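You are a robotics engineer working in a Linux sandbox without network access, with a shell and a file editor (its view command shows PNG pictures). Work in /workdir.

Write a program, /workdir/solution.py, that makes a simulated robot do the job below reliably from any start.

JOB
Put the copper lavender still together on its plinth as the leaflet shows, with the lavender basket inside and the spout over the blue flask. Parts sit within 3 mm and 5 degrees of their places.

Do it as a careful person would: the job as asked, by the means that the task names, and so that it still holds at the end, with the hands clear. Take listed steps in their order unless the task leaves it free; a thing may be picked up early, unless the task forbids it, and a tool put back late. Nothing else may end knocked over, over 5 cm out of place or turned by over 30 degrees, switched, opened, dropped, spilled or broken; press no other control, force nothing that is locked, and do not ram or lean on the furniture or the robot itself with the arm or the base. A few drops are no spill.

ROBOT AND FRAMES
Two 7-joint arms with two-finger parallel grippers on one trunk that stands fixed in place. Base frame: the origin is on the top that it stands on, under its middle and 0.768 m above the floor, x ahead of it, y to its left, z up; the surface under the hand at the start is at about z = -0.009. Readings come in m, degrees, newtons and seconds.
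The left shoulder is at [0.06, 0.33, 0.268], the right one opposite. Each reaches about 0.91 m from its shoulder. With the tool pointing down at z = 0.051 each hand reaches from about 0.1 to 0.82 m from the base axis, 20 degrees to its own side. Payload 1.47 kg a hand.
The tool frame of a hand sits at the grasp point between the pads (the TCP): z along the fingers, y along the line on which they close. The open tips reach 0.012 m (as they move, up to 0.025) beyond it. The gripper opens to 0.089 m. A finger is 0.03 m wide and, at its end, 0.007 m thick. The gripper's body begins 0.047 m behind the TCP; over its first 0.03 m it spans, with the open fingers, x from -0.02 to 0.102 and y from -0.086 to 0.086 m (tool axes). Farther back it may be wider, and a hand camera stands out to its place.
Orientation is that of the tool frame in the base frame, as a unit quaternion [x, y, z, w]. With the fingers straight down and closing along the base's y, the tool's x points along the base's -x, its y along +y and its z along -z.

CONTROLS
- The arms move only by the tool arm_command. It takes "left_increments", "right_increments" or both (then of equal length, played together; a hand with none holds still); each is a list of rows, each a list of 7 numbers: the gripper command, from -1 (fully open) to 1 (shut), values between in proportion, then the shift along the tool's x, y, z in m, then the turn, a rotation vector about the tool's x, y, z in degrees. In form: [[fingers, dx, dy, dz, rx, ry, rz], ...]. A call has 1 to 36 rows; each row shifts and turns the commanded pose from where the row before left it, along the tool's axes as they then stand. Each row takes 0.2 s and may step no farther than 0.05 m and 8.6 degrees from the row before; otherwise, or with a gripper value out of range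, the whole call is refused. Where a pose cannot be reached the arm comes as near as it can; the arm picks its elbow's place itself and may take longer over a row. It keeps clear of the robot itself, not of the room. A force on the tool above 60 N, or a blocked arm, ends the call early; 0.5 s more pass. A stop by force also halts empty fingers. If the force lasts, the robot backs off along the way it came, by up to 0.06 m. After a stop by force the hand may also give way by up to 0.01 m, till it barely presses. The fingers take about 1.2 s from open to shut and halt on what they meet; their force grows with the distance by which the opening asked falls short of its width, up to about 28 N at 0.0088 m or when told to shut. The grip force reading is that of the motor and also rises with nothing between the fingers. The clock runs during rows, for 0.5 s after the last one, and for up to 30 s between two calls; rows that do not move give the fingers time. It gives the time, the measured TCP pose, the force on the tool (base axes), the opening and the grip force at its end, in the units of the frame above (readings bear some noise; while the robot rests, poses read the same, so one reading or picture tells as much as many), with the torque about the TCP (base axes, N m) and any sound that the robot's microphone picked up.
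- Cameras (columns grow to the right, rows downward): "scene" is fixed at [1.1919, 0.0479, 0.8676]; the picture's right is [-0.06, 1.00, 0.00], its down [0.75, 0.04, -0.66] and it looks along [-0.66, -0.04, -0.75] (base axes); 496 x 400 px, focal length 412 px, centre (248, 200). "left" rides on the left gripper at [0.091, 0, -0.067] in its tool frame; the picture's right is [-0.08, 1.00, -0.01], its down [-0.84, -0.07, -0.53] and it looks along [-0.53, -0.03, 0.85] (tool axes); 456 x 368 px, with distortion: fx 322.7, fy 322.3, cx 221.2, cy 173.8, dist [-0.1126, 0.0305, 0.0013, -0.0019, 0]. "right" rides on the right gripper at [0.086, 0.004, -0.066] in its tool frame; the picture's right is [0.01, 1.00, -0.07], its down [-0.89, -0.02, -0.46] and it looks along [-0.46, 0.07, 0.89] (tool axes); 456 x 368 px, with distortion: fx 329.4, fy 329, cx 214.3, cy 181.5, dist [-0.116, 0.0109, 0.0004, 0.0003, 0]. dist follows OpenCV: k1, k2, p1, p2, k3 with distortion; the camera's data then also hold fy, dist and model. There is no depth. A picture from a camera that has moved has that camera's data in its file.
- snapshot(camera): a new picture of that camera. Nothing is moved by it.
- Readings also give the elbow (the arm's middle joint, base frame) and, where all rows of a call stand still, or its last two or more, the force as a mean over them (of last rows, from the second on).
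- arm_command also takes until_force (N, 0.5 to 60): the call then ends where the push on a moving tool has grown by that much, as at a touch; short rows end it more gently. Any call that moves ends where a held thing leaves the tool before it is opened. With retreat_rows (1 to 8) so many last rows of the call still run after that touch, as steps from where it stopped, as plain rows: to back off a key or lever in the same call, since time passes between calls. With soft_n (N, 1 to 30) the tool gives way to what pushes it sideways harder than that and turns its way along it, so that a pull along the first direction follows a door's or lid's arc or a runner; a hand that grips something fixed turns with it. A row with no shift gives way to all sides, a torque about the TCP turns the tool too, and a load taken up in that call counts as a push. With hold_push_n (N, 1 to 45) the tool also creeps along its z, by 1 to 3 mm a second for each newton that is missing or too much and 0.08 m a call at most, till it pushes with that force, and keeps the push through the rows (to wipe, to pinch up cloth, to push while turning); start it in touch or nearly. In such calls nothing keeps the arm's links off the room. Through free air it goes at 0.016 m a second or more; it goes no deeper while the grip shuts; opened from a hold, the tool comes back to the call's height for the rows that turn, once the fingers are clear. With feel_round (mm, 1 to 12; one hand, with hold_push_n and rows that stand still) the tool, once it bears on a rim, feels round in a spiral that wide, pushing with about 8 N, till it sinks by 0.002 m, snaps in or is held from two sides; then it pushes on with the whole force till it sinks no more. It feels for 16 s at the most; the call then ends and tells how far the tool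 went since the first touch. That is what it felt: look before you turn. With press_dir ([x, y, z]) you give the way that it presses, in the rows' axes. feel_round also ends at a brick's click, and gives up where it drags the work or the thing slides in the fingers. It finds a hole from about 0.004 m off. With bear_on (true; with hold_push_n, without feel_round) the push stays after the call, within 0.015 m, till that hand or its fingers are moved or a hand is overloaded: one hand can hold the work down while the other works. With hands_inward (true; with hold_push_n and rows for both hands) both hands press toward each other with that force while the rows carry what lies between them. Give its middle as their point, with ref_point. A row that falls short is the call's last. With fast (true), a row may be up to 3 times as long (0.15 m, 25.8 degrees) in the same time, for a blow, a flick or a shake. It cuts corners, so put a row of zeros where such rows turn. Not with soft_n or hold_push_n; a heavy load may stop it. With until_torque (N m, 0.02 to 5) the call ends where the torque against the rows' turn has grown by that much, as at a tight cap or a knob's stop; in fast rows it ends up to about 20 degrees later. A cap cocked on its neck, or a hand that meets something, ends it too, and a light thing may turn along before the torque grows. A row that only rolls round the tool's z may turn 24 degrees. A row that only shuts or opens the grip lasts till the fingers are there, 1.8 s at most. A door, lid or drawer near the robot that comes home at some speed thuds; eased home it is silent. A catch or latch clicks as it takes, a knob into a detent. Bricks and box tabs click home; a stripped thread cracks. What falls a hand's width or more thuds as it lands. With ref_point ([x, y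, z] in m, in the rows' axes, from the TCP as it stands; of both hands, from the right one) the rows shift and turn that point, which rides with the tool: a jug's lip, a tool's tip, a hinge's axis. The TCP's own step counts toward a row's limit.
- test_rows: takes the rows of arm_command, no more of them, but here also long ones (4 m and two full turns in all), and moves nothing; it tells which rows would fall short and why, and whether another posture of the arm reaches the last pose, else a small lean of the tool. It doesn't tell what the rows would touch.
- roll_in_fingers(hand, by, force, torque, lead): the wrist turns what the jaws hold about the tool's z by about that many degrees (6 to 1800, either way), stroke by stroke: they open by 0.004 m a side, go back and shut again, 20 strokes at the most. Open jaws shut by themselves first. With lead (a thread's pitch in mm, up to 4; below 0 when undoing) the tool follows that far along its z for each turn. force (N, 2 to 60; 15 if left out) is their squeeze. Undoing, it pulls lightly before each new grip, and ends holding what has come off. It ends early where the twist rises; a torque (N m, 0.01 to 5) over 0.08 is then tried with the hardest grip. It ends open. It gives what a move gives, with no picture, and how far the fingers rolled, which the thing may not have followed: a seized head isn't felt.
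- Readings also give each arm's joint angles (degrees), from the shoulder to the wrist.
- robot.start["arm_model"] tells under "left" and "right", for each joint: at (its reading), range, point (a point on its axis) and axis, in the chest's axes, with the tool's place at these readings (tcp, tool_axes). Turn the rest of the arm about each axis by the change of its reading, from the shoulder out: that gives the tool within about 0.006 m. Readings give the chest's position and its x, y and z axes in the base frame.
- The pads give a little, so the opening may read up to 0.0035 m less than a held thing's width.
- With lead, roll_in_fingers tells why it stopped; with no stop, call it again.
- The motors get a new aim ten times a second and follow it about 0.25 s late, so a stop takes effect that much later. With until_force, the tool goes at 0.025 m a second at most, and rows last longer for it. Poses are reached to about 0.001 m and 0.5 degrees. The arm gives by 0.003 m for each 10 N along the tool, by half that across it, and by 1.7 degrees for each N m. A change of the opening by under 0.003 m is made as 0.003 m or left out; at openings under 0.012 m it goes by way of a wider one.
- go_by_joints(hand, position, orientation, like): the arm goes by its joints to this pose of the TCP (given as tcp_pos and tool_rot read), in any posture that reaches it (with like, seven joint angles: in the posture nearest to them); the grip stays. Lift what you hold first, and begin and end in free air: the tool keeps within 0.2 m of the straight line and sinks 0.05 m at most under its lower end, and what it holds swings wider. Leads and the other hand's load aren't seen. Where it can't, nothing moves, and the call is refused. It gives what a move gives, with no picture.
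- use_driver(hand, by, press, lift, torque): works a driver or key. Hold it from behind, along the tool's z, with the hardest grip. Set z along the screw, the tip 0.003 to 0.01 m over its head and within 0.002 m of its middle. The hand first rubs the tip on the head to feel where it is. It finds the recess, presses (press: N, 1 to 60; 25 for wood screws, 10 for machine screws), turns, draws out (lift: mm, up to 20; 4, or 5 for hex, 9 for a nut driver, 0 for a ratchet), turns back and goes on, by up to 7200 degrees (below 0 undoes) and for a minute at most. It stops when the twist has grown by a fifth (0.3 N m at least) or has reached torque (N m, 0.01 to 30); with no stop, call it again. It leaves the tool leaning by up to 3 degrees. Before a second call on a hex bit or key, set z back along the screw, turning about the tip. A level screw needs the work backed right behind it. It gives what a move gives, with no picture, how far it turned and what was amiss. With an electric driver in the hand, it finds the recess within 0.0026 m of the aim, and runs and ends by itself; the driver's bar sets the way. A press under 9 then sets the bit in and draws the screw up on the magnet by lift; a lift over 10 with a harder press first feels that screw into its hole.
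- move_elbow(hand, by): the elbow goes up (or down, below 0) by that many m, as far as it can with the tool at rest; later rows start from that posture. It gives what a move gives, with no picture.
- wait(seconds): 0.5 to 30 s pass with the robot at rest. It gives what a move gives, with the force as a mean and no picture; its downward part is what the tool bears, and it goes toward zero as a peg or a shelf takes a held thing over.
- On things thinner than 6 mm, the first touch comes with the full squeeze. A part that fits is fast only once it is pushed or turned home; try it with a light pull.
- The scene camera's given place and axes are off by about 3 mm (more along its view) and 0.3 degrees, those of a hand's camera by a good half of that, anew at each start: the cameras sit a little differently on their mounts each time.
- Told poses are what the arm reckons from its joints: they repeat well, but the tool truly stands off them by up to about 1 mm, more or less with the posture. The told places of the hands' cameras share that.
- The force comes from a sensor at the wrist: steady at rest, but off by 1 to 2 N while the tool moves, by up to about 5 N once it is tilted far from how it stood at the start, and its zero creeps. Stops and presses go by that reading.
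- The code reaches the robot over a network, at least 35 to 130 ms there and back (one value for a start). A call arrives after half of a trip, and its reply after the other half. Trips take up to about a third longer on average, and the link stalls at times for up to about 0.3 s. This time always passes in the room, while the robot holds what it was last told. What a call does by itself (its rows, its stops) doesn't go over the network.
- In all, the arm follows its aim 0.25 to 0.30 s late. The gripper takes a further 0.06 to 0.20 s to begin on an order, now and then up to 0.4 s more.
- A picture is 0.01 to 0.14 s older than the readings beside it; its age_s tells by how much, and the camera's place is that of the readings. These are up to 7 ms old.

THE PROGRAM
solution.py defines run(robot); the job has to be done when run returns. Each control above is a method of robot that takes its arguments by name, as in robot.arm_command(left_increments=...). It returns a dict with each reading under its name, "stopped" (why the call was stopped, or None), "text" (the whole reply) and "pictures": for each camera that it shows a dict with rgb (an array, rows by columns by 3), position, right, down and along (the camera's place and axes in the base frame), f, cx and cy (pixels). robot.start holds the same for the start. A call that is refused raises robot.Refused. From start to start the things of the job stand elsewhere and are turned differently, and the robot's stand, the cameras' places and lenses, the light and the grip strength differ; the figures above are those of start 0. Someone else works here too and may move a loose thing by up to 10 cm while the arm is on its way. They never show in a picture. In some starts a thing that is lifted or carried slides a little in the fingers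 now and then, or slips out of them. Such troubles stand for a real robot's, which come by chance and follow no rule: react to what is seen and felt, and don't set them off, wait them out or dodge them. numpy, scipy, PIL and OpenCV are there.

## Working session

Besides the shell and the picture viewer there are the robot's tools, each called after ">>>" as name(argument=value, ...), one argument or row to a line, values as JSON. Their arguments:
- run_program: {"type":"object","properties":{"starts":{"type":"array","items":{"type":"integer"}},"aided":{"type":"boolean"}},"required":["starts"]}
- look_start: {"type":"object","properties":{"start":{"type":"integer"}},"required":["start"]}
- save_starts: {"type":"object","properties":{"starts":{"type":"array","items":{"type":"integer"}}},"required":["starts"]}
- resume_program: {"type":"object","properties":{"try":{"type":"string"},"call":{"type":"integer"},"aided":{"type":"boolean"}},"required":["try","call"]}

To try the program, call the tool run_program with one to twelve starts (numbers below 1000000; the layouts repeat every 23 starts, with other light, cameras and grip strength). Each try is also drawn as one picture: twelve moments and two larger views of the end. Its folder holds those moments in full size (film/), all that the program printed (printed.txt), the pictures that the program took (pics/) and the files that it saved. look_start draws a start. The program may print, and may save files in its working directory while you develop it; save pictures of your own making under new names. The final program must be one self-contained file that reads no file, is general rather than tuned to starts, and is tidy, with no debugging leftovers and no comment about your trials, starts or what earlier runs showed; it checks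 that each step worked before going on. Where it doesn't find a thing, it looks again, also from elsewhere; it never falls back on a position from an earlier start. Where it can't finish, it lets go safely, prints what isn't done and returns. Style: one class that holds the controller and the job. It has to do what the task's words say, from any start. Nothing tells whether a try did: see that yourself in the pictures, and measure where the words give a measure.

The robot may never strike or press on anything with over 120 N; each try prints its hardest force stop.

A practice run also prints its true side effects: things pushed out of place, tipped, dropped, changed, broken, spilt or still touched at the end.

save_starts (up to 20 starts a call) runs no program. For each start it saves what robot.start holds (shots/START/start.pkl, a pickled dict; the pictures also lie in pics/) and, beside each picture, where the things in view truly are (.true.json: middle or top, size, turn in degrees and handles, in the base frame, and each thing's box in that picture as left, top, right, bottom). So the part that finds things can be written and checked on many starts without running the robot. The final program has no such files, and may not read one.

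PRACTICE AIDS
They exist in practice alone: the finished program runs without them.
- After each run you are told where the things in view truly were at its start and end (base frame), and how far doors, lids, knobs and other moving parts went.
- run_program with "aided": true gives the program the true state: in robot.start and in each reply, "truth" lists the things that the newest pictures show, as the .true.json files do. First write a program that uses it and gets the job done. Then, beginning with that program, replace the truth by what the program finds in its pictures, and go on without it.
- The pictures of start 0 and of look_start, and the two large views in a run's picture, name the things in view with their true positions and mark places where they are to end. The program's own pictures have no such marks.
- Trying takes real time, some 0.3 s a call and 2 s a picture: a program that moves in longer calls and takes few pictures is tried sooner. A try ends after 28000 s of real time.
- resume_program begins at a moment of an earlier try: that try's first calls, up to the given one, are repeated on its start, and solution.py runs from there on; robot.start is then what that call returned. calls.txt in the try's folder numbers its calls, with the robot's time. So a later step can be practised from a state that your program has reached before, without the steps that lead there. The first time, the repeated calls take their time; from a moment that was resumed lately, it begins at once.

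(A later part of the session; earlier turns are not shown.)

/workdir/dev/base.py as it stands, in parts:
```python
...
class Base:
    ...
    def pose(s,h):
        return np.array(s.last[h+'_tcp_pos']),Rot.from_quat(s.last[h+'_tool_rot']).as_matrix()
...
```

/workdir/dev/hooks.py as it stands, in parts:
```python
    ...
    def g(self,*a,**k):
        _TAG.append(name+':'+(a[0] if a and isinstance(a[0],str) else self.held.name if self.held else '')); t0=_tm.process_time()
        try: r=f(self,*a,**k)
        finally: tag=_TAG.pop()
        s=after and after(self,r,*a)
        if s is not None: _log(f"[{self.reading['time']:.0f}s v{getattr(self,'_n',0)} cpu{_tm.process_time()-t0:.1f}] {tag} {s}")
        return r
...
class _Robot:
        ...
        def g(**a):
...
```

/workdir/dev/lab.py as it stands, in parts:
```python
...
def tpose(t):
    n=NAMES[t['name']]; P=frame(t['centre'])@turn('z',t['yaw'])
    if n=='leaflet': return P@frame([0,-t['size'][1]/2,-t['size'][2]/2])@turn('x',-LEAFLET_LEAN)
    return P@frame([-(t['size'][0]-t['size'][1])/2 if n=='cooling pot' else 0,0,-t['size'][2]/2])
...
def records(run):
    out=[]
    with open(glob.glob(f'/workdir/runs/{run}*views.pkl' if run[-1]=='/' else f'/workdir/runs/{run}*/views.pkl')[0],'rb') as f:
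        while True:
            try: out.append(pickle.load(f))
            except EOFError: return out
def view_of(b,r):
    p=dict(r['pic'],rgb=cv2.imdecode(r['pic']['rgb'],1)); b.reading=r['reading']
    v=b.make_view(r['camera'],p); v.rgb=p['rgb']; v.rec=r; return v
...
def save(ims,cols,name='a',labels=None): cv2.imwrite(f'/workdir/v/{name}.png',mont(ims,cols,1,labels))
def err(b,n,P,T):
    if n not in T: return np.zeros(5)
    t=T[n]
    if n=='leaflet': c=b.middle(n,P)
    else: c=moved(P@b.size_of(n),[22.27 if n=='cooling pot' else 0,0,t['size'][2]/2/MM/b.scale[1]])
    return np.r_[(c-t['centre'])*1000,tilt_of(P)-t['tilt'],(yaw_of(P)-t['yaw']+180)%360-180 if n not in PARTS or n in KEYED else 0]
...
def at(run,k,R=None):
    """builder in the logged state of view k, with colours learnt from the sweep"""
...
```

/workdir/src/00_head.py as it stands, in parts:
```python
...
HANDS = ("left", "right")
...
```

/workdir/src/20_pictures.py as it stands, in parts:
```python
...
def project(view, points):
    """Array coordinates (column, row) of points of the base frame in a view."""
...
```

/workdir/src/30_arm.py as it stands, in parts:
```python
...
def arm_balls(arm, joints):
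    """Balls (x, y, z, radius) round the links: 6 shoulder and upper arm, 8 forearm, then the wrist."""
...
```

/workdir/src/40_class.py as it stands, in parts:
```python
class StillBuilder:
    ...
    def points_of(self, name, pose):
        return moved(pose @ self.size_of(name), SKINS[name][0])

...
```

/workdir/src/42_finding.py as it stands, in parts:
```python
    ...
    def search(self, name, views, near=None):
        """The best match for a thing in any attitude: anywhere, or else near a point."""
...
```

```bash
cd /workdir && for s in 27 57 60; do echo == $s; grep "cooling pot\|:coil" runs/014_start$s/log.txt | grep -v check_still | cut -c1-170; done; grep "cooling pot" runs/013_start17/log.txt | cut -c1-170; echo; grep -n "pipe" runs/014_start9/log.txt | head -14 | cut -c1-200
```

```text
== 27
[606s v85 cpu1.7] inspect:cooling pot err [ 0.2 -0.3  1.5] tilt 0.0/0 dyaw -0.2 at [ 141 -193   10] tilt 0.0 q 0.72/1
[606s v85 cpu1.4] choose_grasp:cooling pot goals 1 cost 6.8 left lean 30 w 72.0 grip [26. -0. 49.]
[636s v88 cpu0.6] see_held:cooling pot err [-1.  -0.5  1.1] tilt 1.2/0 dyaw -0.3 grip [26.   0.3 49. ] [-90.2  29.1   0.5] w 73.6 q [51. 41. 25. 24. 23. 35. 31.  2.  8. 4
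[662s v89 cpu0.5] see_held:cooling pot err [-0.1  1.7  1.3] tilt 13.0/15 dyaw 3.1 grip [41.8  1.2 42.2] [-90.3  41.8   0.8] w 73.6 q [11. 18. 13.  8. 38.  4.  2. 40.]
[688s v92 cpu1.5] inspect:cooling pot err [0.5 0.9 1.3] tilt 0.3/0 dyaw -0.5 off [-0.   0.2  0.1] tilt 0.2 yaw -3.8 misfit 0.76 q 0.61/1
[712s v96 cpu2.3] inspect:coil err [-0.2 -0.3  1.4] tilt 0.0/0 dyaw 0.6 at [627 164   9] tilt 0.0 q 0.51/2
[712s v96 cpu0.5] choose_grasp:coil goals 1 cost 0.1 left lean 0 w 21.4 grip [  0.   -0.  120.1]
[727s v99 cpu0.2] see_held:coil err [0.1 0.3 0.9] tilt 0.2/0 dyaw 0.5 grip [ -0.7   0.9 120.1] [-165.    -0.3    0.4] w 21.6 q [56. 53. 53.]
[734s v100 cpu0.5] see_held:coil err [-0.7 -0.6  0.6] tilt 0.3/0 dyaw -0.0 grip [ -0.3   0.5 120.1] [-165.    -0.4    0.4] w 21.6 q [46. 38. 23. 25. 18. 24. 12. 15. 46.]
[760s v103 cpu0.9] inspect:coil err [ 1.1 -1.1  0.7] tilt 1.0/0 dyaw 0.5 off [-0.2 -2.3 -0.2] tilt 0.9 yaw 0.3 misfit 0.50 q 0.36/1
== 57
[566s v80 cpu1.9] inspect:cooling pot err [0.4 0.5 0.6] tilt 0.0/0 dyaw -0.6 at [ 364 -483    9] tilt 0.0 q 0.70/1
[566s v80 cpu0.4] choose_grasp:cooling pot goals 1 cost 0.0 right lean 0 w 70.3 grip [-0. -0. 57.]
[586s v83 cpu0.2] see_held:cooling pot err [0.9 0.7 0.6] tilt 0.3/0 dyaw -0.6 grip [ 0.1 -0.3 57. ] [-135.3    0.1    0.1] w 71.3 q [68. 56. 57.]
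[594s v84 cpu0.2] see_held:cooling pot err [1.3 2.  0.5] tilt 0.1/0 dyaw -3.8 grip [ 0.6 -0.8 57. ] [-135.3   -0.1   -0. ] w 70.9 q [55. 53.]
[618s v87 cpu1.5] inspect:cooling pot err [-0.9  1.4  0.5] tilt 0.1/0 dyaw -0.8 off [-0.1 -0.2  0.4] tilt 0.1 yaw 2.8 misfit 0.55 q 0.58/1
[641s v91 cpu2.1] inspect:coil err [-1.8  0.7  0.9] tilt 0.0/0 dyaw 2.6 at [578 125   9] tilt 0.0 q 0.54/2
[641s v91 cpu0.6] choose_grasp:coil goals 1 cost 0.1 left lean 0 w 20.9 grip [ -0.   -0.  121.2]
[667s v94 cpu0.4] see_held:coil err [-0.7 -0.4  0. ] tilt 0.2/0 dyaw 2.7 grip [ -0.3   0.1 121.2] [-105.    -0.     0.1] w 20.1 q [43. 45. 45. 25. 29. 14. 44. 12.  4. 45.
[674s v95 cpu0.4] see_held:coil err [-0.6  1.2 -0.1] tilt 0.1/0 dyaw 3.3 grip [  0.2  -0.7 121.2] [-105.     0.1   -0.1] w 20.1 q [36. 28. 19. 20. 19. 36. 11. 12. 33.]
[702s v98 cpu0.9] inspect:coil err [-0.3  0.  -0. ] tilt 0.7/0 dyaw 3.1 off [ 0.5 -0.4 -0.2] tilt 0.7 yaw -0.3 misfit 0.15 q 0.38/1
== 60
[522s v74 cpu1.7] inspect:cooling pot err [-1.1 -0.3  1.8] tilt 0.0/0 dyaw -0.3 at [ 517 -561    7] tilt 0.0 q 0.67/1
[522s v74 cpu0.4] choose_grasp:cooling pot goals 1 cost 0.1 right lean 0 w 70.8 grip [-0.  -0.  57.4]
   MISHAP ['', 'work:', 'pick:cooling pot'] the fingers did not close on the cooling pot as they should
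[557s v79 cpu5.7] inspect:cooling pot err [-0.9  0.2  2. ] tilt 0.0/0 dyaw 0.3 at [ 580 -509    7] tilt 0.0 q 0.69/19
[557s v79 cpu0.5] choose_grasp:cooling pot goals 1 cost 0.7 right lean 0 w 70.8 grip [ 0.  -0.  57.4]
[580s v82 cpu0.2] see_held:cooling pot err [0.3 0.6 1.3] tilt 0.3/0 dyaw 0.5 grip [ 0.3  0.4 57.4] [135.    0.    0.1] w 71.5 q [64. 55. 54.]
[595s v83 cpu0.2] see_held:cooling pot err [1.1 0.9 1.9] tilt 0.2/0 dyaw 1.2 grip [ 0.4  0.5 57.4] [134.9  -0.1   0.1] w 71.5 q [55. 55.]
[618s v86 cpu1.4] inspect:cooling pot err [0.2 1.  1. ] tilt 0.4/0 dyaw 0.5 off [-0.3 -0.6 -0.1] tilt 0.4 yaw -0.1 misfit 0.23 q 0.60/1
[640s v90 cpu2.0] inspect:coil err [0.7 0.4 0.8] tilt 0.0/0 dyaw 1.2 at [397 165   6] tilt 0.0 q 0.50/2
[640s v90 cpu0.6] choose_grasp:coil goals 1 cost 0.0 left lean 0 w 21.1 grip [ -0.   -0.  122.3]
[665s v93 cpu0.4] see_held:coil err [ 0.6 -1.7  1.1] tilt 0.6/0 dyaw 1.4 grip [  1.3   0.3 122.3] [-90.    0.4   0.2] w 21.1 q [45. 45. 45. 23. 21. 19. 44. 14.  8. 44.]
[671s v94 cpu0.4] see_held:coil err [ 0.7 -0.6  1.4] tilt 0.2/0 dyaw 1.4 grip [  1.2   0.8 122.3] [-90.    0.1   0.4] w 21.1 q [38. 33. 23. 28. 22. 37. 10. 13. 37.]
[701s v97 cpu0.9] inspect:coil err [0.8 0.3 1.1] tilt 0.8/0 dyaw 1.9 off [ 1.5  0.7 -0.2] tilt 0.8 yaw 0.3 misfit 0.35 q 0.42/1
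[562s v78 cpu1.7] inspect:cooling pot err [1.  0.3 0.7] tilt 0.0/0 dyaw 0.3 at [ 548 -518    2] tilt 0.0 q 0.73/1
[562s v78 cpu0.4] choose_grasp:cooling pot goals 1 cost 0.0 right lean 0 w 69.9 grip [-0.  -0.  57.1]
[577s v81 cpu0.2] see_held:cooling pot err [ 1.  -0.2  0.7] tilt 0.4/0 dyaw -0.0 grip [ 1.3 -0.4 57.1] [-135.5   -0.4   -0.3] w 70.8 q [70. 62. 64.]
[586s v82 cpu0.2] see_held:cooling pot err [0.6 1.2 0.4] tilt 0.7/1 dyaw -0.8 grip [ 1.3 -0.1 57.1] [-135.4    0.    -0.4] w 70.8 q [62. 62.]
[610s v85 cpu1.5] inspect:cooling pot err [-0.5  1.1  0.7] tilt 0.2/0 dyaw 0.1 off [ 0.1 -0.6  0.3] tilt 0.1 yaw 0.7 misfit 0.23 q 0.68/1
[832s v115 cpu2.4] check_still: ['burner', 'fire ring', 'boiler', 'column', 'basket', 'dome', 'flask', 'cooling pot', 'coil', 'pipe'] [53. 59. 66. 47.] q 0.66/4

76:[866s v112 cpu6.6] inspect:pipe  LOST q 0.25/22
77:[919s v121 cpu30.8] seek:pipe err [ 0.1  1.3 -0.6] tilt 93.6/91 dyaw 0.0 at [663 157  16] tilt 93.6 q 0.87/55
78:[960s v124 cpu0.9] inspect:pipe err [ 0.5  1.4 -1.8] tilt 89.4/91 dyaw 0.6 at [664 157  11] tilt 89.4 q 0.65/1
79:[960s v124 cpu2.2] choose_grasp:pipe goals 1 cost inf
80:[960s v124 cpu1.6] choose_grasp:pipe goals 1 cost inf
81:   MISHAP ['', 'work:'] no way was found to take hold of the pipe
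82:[981s v127 cpu1.0] inspect:pipe err [ 0.5  2.3 -0.8] tilt 96.3/91 dyaw 0.3 at [664 158  18] tilt 96.3 q 0.66/1
83:[981s v127 cpu2.1] choose_grasp:pipe goals 1 cost inf
84:[981s v127 cpu1.4] choose_grasp:pipe goals 1 cost inf
85:   MISHAP ['', 'work:'] no way was found to take hold of the pipe
86:[1003s v130 cpu0.9] inspect:pipe err [ 0.2  0.3 -2.5] tilt 89.7/91 dyaw -0.2 at [663 156  11] tilt 89.7 q 0.52/1
87:[1003s v130 cpu2.1] choose_grasp:pipe goals 1 cost inf
88:[1003s v130 cpu1.6] choose_grasp:pipe goals 1 cost inf
89:   MISHAP ['', 'work:'] no way was found to take hold of the pipe
```

```bash
cd /workdir && sed -n '28,77p' runs/014_start9/log.txt | grep -v see_held | cut -c1-170; cd dev; python3 - <<'E'
from lab import *
R=records('014_start9/'); last=None
for k,r in enumerate(R):
    t=r['truth'].get('pipe'); 
    if t and (t['centre'],t['tilt'])!=last: last=(t['centre'],t['tilt']); print(k,r['reading']['time'],r['tag'],r['camera'],last,t['yaw'])
for k,r in enumerate(R):
    t=r['truth'].get('flask'); 
    if t and (t['centre'],t['tilt'])!=last: last=(t['centre'],t['tilt']); print('flask',k,r['reading']['time'],r['tag'],r['camera'],last,t['yaw'])
for run in ('013_start17','014_start60','014_start57'):
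  R=records(run+'/')
  for k,r in enumerate(R):
    t=r['truth'].get('cooling pot'); 
    if t and (t['centre'],t['yaw'])!=last: last=(t['centre'],t['yaw']); print(run,k,r['reading']['time'],r['tag'],last)
R=records('013_start21/')
for k,r in enumerate(R):
    t=r['truth'].get('leaflet'); 
    if t and (t['centre'],t['yaw'])!=last: last=(t['centre'],t['yaw']); print('leaflet',k,r['reading']['time'],r['tag'],r['camera'],last)
E
```

```text
[361s v47 cpu0.0] lower:left 5.9
[379s v49 cpu1.9] inspect:column err [0.7 0.5 1.1] tilt 0.0/0 at [ 141 -259    9] tilt 0.0 q 0.60/1
[379s v49 cpu2.3] choose_grasp:column goals 24 cost 5.9 left lean 40 w 57.4 grip [29.6 -0.  42.6]
[413s v53 cpu0.0] lower:left 7.1
[423s v55 cpu0.6] inspect:column err [-0.7  0.2 -0.1] tilt 0.6/0 off [-0.3 -0.6  0.8] tilt 0.6 yaw 96.9 misfit 0.36 q 0.71/1
[433s v57 cpu0.7] inspect:basket err [-0.9  0.9  0.9] tilt 0.0/0 at [678 205   9] tilt 0.0 q 0.59/1
[433s v57 cpu0.8] choose_grasp:basket goals 24 cost 1.2 left lean 0 w 13.7 grip [-0.   0.  79.6]
[462s v61 cpu0.0] lower:left 6.5
[472s v63 cpu0.5] inspect:basket err [-0.1 -0.3 -0.3] tilt 0.8/0 off [-0.3  0.1 -0.1] tilt 0.8 yaw 117.0 misfit 0.15 q 0.53/1
[482s v65 cpu0.8] inspect:dome err [0.7 0.7 0.2] tilt 0.0/0 at [ 337 -178    8] tilt 0.0 q 0.73/1
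[482s v65 cpu0.7] choose_grasp:dome goals 24 cost 0.0 left lean 0 w 22.1 grip [-0.   0.  87.1]
[514s v69 cpu0.0] lower:left 7.3
[524s v71 cpu0.6] inspect:dome err [-0.7 -0.1  0.5] tilt 0.1/0 off [-0.3 -1.1  0.9] tilt 0.1 yaw 40.2 misfit 0.47 q 0.63/1
[533s v73 cpu0.7] inspect:flask err [-0.3  0.4  0.8] tilt 0.0/0 at [562 -19   9] tilt 0.0 q 0.69/1
[533s v73 cpu2.1] choose_grasp:flask goals 24 cost 3.7 right lean 10 w 38.6 grip [-3.5  0.  35.8]
   MISHAP ['', 'work:', 'pick:flask'] the flask does not look to be where it was
[561s v76 cpu2.5] inspect:flask err [0.3 0.1 0.6] tilt 0.0/0 at [502  -2   8] tilt 0.0 q 0.47/19
[561s v76 cpu7.2] choose_grasp:flask goals 24 cost inf
[561s v76 cpu7.0] choose_grasp:flask goals 96 cost 13.6 right lean 60 w 38.6 grip [-24.8  -0.   26. ]
[611s v80 cpu0.0] lower:right 6.1
[631s v82 cpu0.7] inspect:flask err [-0.2  0.7  1. ] tilt 0.0/0 at [665 196   9] tilt 0.0 q 0.73/1
[631s v82 cpu1.3] choose_grasp:flask goals 24 cost 0.8 left lean 0 w 38.6 grip [-0.   0.  36.1]
[660s v86 cpu0.0] lower:left 6.3
[670s v88 cpu0.6] inspect:flask err [0.1 1.2 0.7] tilt 1.3/0 off [ 1.  -0.5  0.5] tilt 1.3 yaw -13.4 misfit 0.27 q 0.68/1
[696s v91 cpu2.6] inspect:cooling pot err [-0.6  0.6  1.1] tilt 0.0/0 dyaw -0.4 at [  87 -185    9] tilt 0.0 q 0.69/1
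[696s v91 cpu1.1] choose_grasp:cooling pot goals 1 cost 3.3 right lean 40 w 74.6 grip [34.8  0.  44.6]
[743s v95 cpu0.0] lower:right 7.9
[759s v98 cpu1.5] inspect:cooling pot err [ 1.2  1.2 -0.1] tilt 0.3/0 dyaw -1.4 off [-0.6 -0.  -0. ] tilt 0.2 yaw -1.0 misfit 0.23 q 0.58/1
[788s v102 cpu2.1] inspect:coil err [-0.1  0.8  1.1] tilt 0.0/0 dyaw 2.9 at [772 199   9] tilt 0.0 q 0.52/2
[788s v102 cpu0.5] choose_grasp:coil goals 1 cost 0.7 left lean 10 w 22.2 grip [-18.8   0.  122.5]
[823s v106 cpu0.0] lower:left 2.0
[826s v106 cpu0.0] lower:left 7.2
[843s v109 cpu0.9] inspect:coil err [1.6 0.4 1. ] tilt 1.9/0 dyaw 1.7 off [ 2.8 -1.8  0.4] tilt 1.9 yaw 0.1 misfit 0.50 q 0.40/1
[866s v112 cpu6.6] inspect:pipe  LOST q 0.25/22
[919s v121 cpu30.8] seek:pipe err [ 0.1  1.3 -0.6] tilt 93.6/91 dyaw 0.0 at [663 157  16] tilt 93.6 q 0.87/55
0 4.5 survey: left ([0.509, -0.017, 0.063], 0) 41.0
79 595.4 see_held:flask right ([0.507, -0.014, 0.065], 10) 45.0
80 602.5 see_held:flask right ([0.66, 0.194, 0.041], 15) -8.0
81 617.0 inspect:flask right ([0.657, 0.206, 0.014], 91) 7.0
flask 0 4.5 survey: left ([0.563, -0.02, 0.032], 0) -24.0
flask 74 549.9 pick:flask right ([0.502, -0.003, 0.032], 0) -23.0
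flask 79 595.4 see_held:flask right ([0.502, -0.003, 0.063], 0) -24.0
flask 80 602.5 see_held:flask right ([0.666, 0.196, 0.047], 1) -69.0
flask 81 617.0 inspect:flask right ([0.666, 0.196, 0.032], 0) -69.0
flask 85 648.0 see_held:flask left ([0.666, 0.196, 0.062], 0) -69.0
flask 86 653.2 see_held:flask left ([0.475, 0.164, 0.07], 1) 17.0
flask 87 666.1 inspect:flask left ([0.475, 0.163, 0.05], 0) 17.0
013_start17 0 4.5 survey: ([0.566, -0.509, 0.037], 28.0)
013_start17 81 577.3 see_held:cooling pot ([0.566, -0.509, 0.067], 28.0)
013_start17 82 585.7 see_held:cooling pot ([0.519, -0.077, 0.142], 96.0)
013_start17 83 599.1 inspect:cooling pot ([0.518, -0.077, 0.12], 96.0)
013_start17 95 691.9 inspect:coil ([0.516, -0.078, 0.12], 98.0)
014_start60 0 4.9 survey: ([0.497, -0.561, 0.041], 179.0)
014_start60 77 548.4 inspect:cooling pot ([0.56, -0.509, 0.041], 179.0)
014_start60 82 580.5 see_held:cooling pot ([0.559, -0.508, 0.071], 179.0)
014_start60 83 595.2 see_held:cooling pot ([0.501, -0.097, 0.146], 91.0)
014_start60 84 609.0 inspect:cooling pot ([0.501, -0.097, 0.125], 92.0)
014_start60 95 690.3 inspect:coil ([0.5, -0.096, 0.125], 91.0)
014_start57 0 4.9 survey: ([0.386, -0.484, 0.044], 1.0)
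014_start57 83 585.6 see_held:cooling pot ([0.386, -0.484, 0.074], 1.0)
014_start57 84 594.0 see_held:cooling pot ([0.45, -0.079, 0.147], 90.0)
014_start57 85 607.7 inspect:cooling pot ([0.451, -0.079, 0.127], 90.0)
014_start57 96 694.0 inspect:coil ([0.45, -0.079, 0.127], 90.0)
leaflet 0 4.9 survey: left ([0.325, 0.534, 0.126], 60.0)
leaflet 49 387.4 inspect:basket left ([0.328, 0.557, 0.126], 56.0)
leaflet 58 478.3 pick:dome right ([0.331, 0.56, 0.126], 56.0)
```

View /workdir/runs/014_start9/film.png

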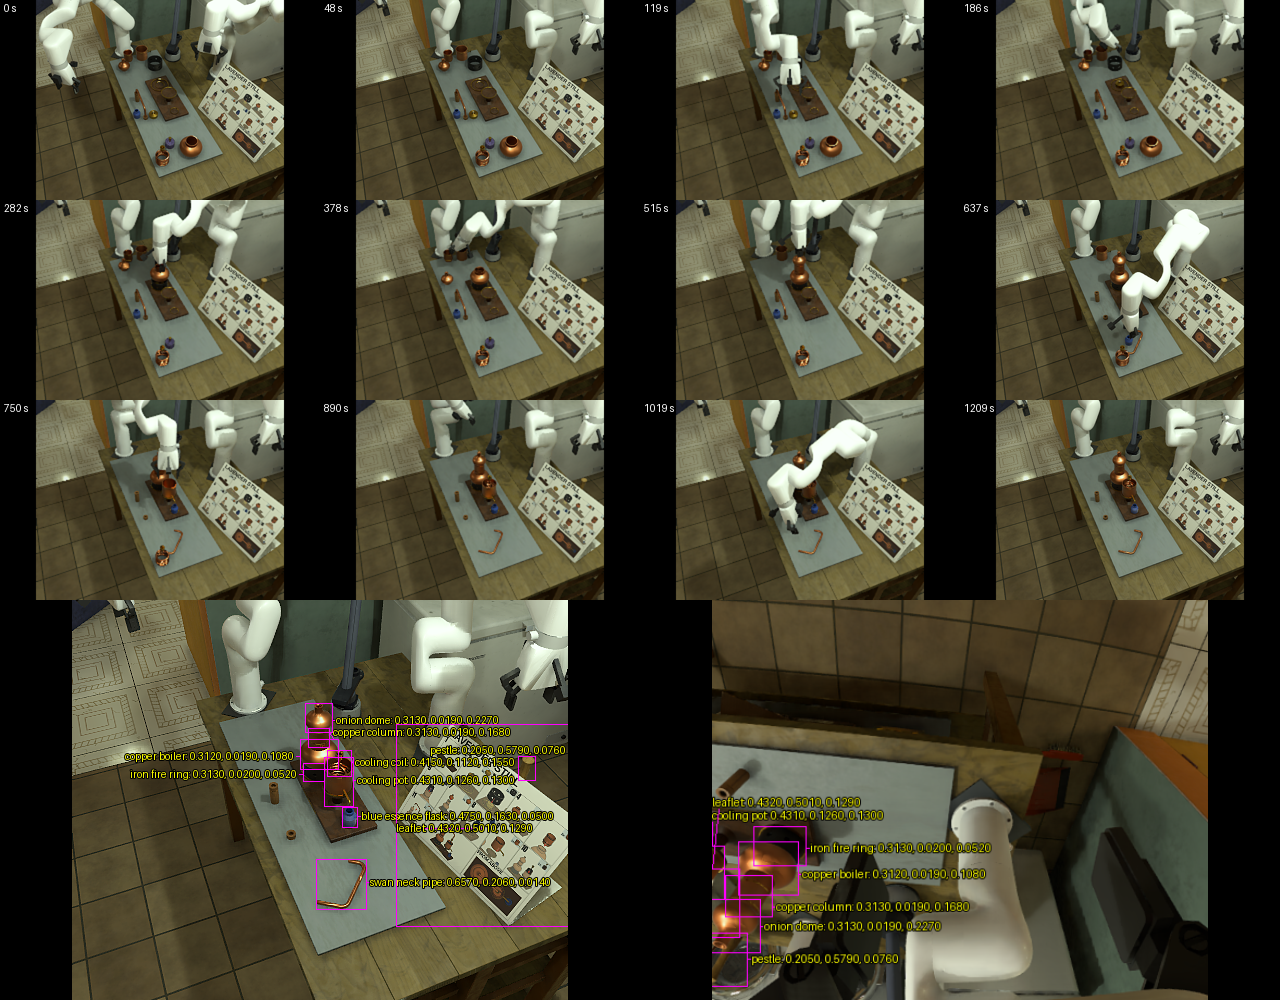

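```bash
cd /workdir/dev && cat > near.py <<'E'
"""closest approach of the true arm posture (ends of calls) to the leaflet"""
from lab import *
import re
def calls(run):
    for l in open(f'/workdir/runs/{run}/replies.txt'):
        m=re.search(r'time: ([\d.]+)',l)
        if m: yield l.split(' stopped')[0],float(m.group(1)),{h:np.array(eval(re.search(h+r'_joint angles: (\[.*?\])',l).group(1))) for h in HANDS}
if __name__=='__main__':
  for run in sys.argv[2:]:
    b,R=at(run,14); L=tpose(R[14]['truth']['leaflet']); tree=cKDTree(b.points_of('leaflet',L)); last={h:0 for h in HANDS}
    print(run,'leaflet err',err(b,'leaflet',b.poses['leaflet'],R[14]['truth']).round() if 'leaflet' in b.poses else None)
    for head,t,J in calls(run):
        for h in HANDS:
            if np.abs(J[h]-last[h]).max()<2: continue
            last[h]=J[h]; B=arm_balls(b.arms[h],J[h])[0]; g=tree.query(B[:,:3])[0]-B[:,3]
            if g[2:].min()<float(sys.argv[1]): print('  ',t,head[:70],h,J[h].round(),g.argmin(),round(g.min()*1000))
E
python3 near.py 0.035 013_start21 | cut -c1-180 | head -30; python3 - <<'E'
from lab import *
R=records('013_start21/')
print(R[14]['truth']['leaflet'])
for k in range(12,50):
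    if R[k]['truth']['leaflet'] is not None and R[k]['camera']=='scene': print(k,R[k]['reading']['time'],R[k]['tag'],R[k]['truth']['leaflet']['centre'])
E
```

```text
013_start21 leaflet err [ 20. -15.   5.  30.  -0.]
   259.7 139 arm_command [5] ['pick:boiler', 'send:left'] ['left_increments'] left [-21.  32.  15.  86.  -9.  63. -68.] 2 29
   264.9 143 arm_command [15] ['pick:boiler', 'lower:left', 'send:left'] ['left left [-21.  37.  14.  90. -10.  54. -67.] 2 22
   271.3 149 arm_command [4] ['pick:boiler', 'send:left'] ['left_increments'] left [-22.  35.  14.  88.  -9.  59. -68.] 2 25
   385.1 216 arm_command [14] ['inspect:basket', 'send:left'] ['left_increments left [-159.  -48.  136.   70.   47.   78.   74.] 2 26
   386.4 217 move_elbow [] ['inspect:basket', 'lift_elbow:left'] ['hand', 'by'] left [-172.  -41.  158.   72.   30.   71.   81.] 2 25
   391.0 220 arm_command [3] ['pick:basket', 'send:left'] ['left_increments'] left [-150.  -47.  141.   70.   29.   73.   75.] 2 35
   392.2 221 move_elbow [] ['pick:basket', 'lift_elbow:left'] ['hand', 'by'] left [-164.  -42.  164.   72.   12.   69.   83.] 2 30
   397.3 225 arm_command [15] ['pick:basket', 'lower:left', 'send:left'] ['left left [-150.  -50.  144.   76.   31.   63.   73.] 2 32
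   403.7 231 arm_command [4] ['pick:basket', 'send:left'] ['left_increments'] left [-149.  -49.  141.   75.   30.   67.   74.] 2 34
   763.3 428 arm_command [13] ['inspect:coil', 'send:left'] ['left_increments'] left [-3. 34. -1. 80.  9. 77. 33.] 2 29
{'name': 'leaflet', 'centre': [0.325, 0.534, 0.126], 'size': [0.42, 0.193, 0.265], 'yaw': 60.0, 'tilt': 0, 'foot_top_z': [-0.007, 0.258]}
19 143.0 pick:burner [0.325, 0.534, 0.126]
27 207.7 pick:fire ring [0.325, 0.534, 0.126]
35 260.8 pick:boiler [0.325, 0.534, 0.126]
43 330.3 pick:column [0.325, 0.534, 0.126]
```

```bash
cd /workdir/dev && cat > near2.py <<'E'
from near import *
for run in sys.argv[1:]:
    b,R=at(run,14); P=b.points_of('leaflet',b.poses['leaflet']); tree=cKDTree(P); last={h:0 for h in HANDS}
    c=P[tree.query(b.arms['left'].shoulder)[1]]-b.arms['left'].shoulder; print(run,'nearest',np.int32(c*1000),np.linalg.norm(c).round(3)); out=[]
    for head,t,J in calls(run):
        h='left'
        if np.abs(J[h]-last[h]).max()<4: continue
        last[h]=J[h]; B=arm_balls(b.arms[h],J[h])[0]; g=tree.query(B[:,:3])[0]-B[:,3]; out.append((t,head[:50],J[h][:4].round(),np.int32(g[:6]*1000)))
    for o in (out if run=='013_start21' else sorted(out,key=lambda o:o[3].min())[:3]):
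        if run!='013_start21' or 300<o[0]<390 or (o[3].min()<-5 and o[0]<300): print('  ',*o)
E
python3 near2.py 013_start21 013_start17 014_start57 014_start60 | cut -c1-150
```

```text
013_start21 nearest [111  46  -9] 0.121
   303.8 171 arm_command [19] ['inspect:column', 'send:left [ 11.  30.  46. 105.] [ 35  23  41  78 135 201]
   304.9 172 move_elbow [] ['inspect:column', 'lift_elbow:l [ 18.  27.  37. 105.] [ 26  21  46  85 144 209]
   312.4 175 arm_command [27] ['inspect:column', 'send:left [-43. -27.   4. 111.] [ 94 127  87 146 212 282]
   327.8 180 arm_command [20] ['pick:column', 'send:left']  [-68. -57. 110.  84.] [113 146  97 160 229 299]
   329.3 181 move_elbow [] ['pick:column', 'lift_elbow:left [-90. -37. 150.  87.] [122 145  81 138 202 271]
   334.4 185 arm_command [15] ['pick:column', 'lower:left', [-91. -42. 152.  90.] [122 146  83 139 204 273]
   351.2 194 arm_command [19] ['put:column', 'send:left'] [ [-95.  23. 144. 138.] [124 130  60 107 167 234]
   359.6 202 arm_command [8] ['put:column', 'lower:left', ' [-94.  20. 141. 140.] [123 130  60 107 167 234]
   363.9 205 arm_command [5] ['put:column', 'send:left'] [' [-92.  24. 142. 134.] [123 129  59 104 165 231]
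   369.4 206 arm_command [14] ['inspect:column', 'send:left [-87.  38. 143. 139.] [121 121  51  92 151 213]
   370.6 207 move_elbow [] ['inspect:column', 'lift_elbow:l [-103.   32.  156.  140.] [125 134  63 110 171 238]
   374.9 210 arm_command [11] ['inspect:column', 'send:left [-111.   13.  148.  124.] [126 136  66 114 176 243]
   380.4 213 arm_command [12] ['inspect:basket', 'send:left [-134.  -23.  140.  111.] [123 123  52  93 152 218]
   385.1 216 arm_command [14] ['inspect:basket', 'send:left [-159.  -48.  136.   70.] [111  89  18  42  97 163]
   386.4 217 move_elbow [] ['inspect:basket', 'lift_elbow:l [-172.  -41.  158.   72.] [103  80  17  39  94 160]
013_start17 nearest [123 -62  -9] 0.139
   279.9 156 arm_command [26] ['put:boiler', 'send:left'] [ [42. 54. 17. 50.] [73 20 13  7 33 76]
   83.8 32 arm_command [20] ['survey:', 'send:left'] ['lef [17. 47. 21. 68.] [100  61  17  18  65 126]
   705.4 433 arm_command [8] ['inspect:pipe', 'send:left']  [ 6. 49. 35. 71.] [111  74  18  20  68 132]
014_start57 nearest [126 -10  -7] 0.127
   84.0 33 move_elbow [] ['survey:', 'lift_elbow:left'] [' [49. 46. 13. 58.] [ 13  -3  24  26  57 102]
   82.6 32 arm_command [11] ['survey:', 'send:left'] ['lef [36. 51. 40. 57.] [25 -2 15 14 48 99]
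   1.3 1 arm_command [3] ['survey:', 'swing_over:left', ' [ 72. -27. -39. 112.] [ -1  35  75 121 179 244]
014_start60 nearest [102 -50  -6] 0.114
   157.8 70 arm_command [24] ['put:burner', 'send:left'] [' [36. 54. 25. 69.] [58 10 -9 -3 38 90]
   144.2 61 arm_command [15] ['pick:burner', 'lower:left',  [-2. 58. 20. 63.] [ 94  63  -7   8  67 136]
   139.1 57 arm_command [16] ['pick:burner', 'send:left'] [ [-1. 55. 19. 57.] [ 94  64  -4  13  71 140]
```

```bash
cd /workdir/dev && cat > g5.py <<'E'
from lab import *
b,R=at('013_start21',14); ims=[]
for k in (8,35,43,51):
    while R[k]['camera']!='scene': k+=1
    v=view_of(b,R[k]); im=cv2.resize(v.rgb[:,:,::-1],None,fx=2,fy=2,interpolation=cv2.INTER_CUBIC)
    for h in HANDS:
        J=np.array(b.reading[h+'_joint angles'])
        for i,B in enumerate(arm_balls(b.arms[h],J)[0][:6]):
            c=project(v,B[:3])*2; r=B[3]*v.focal[0]*2/np.linalg.norm(B[:3]-v.pose[:3,3]); cv2.circle(im,tuple(np.int32(c)),int(r),(0,0,255) if i<2 else (255,0,0),1)
    print(k,b.reading['time'],b.reading['left_joint angles']); ims.append(im[:480,300:992])
save(ims,2)
E
python3 g5.py
```

```text
9 47.4 [-35.1, -27.1, -0.8, 110.9, -0.2, 96.1, -0.8]
35 260.8 [-21.4, 31.6, 14.7, 86.5, -8.9, 62.9, -68.3]
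43 330.3 [-90.0, -36.7, 149.6, 87.2, 25.5, 63.3, 69.4]
51 393.3 [-163.7, -41.6, 163.4, 71.5, 12.1, 68.8, 83.2]
```

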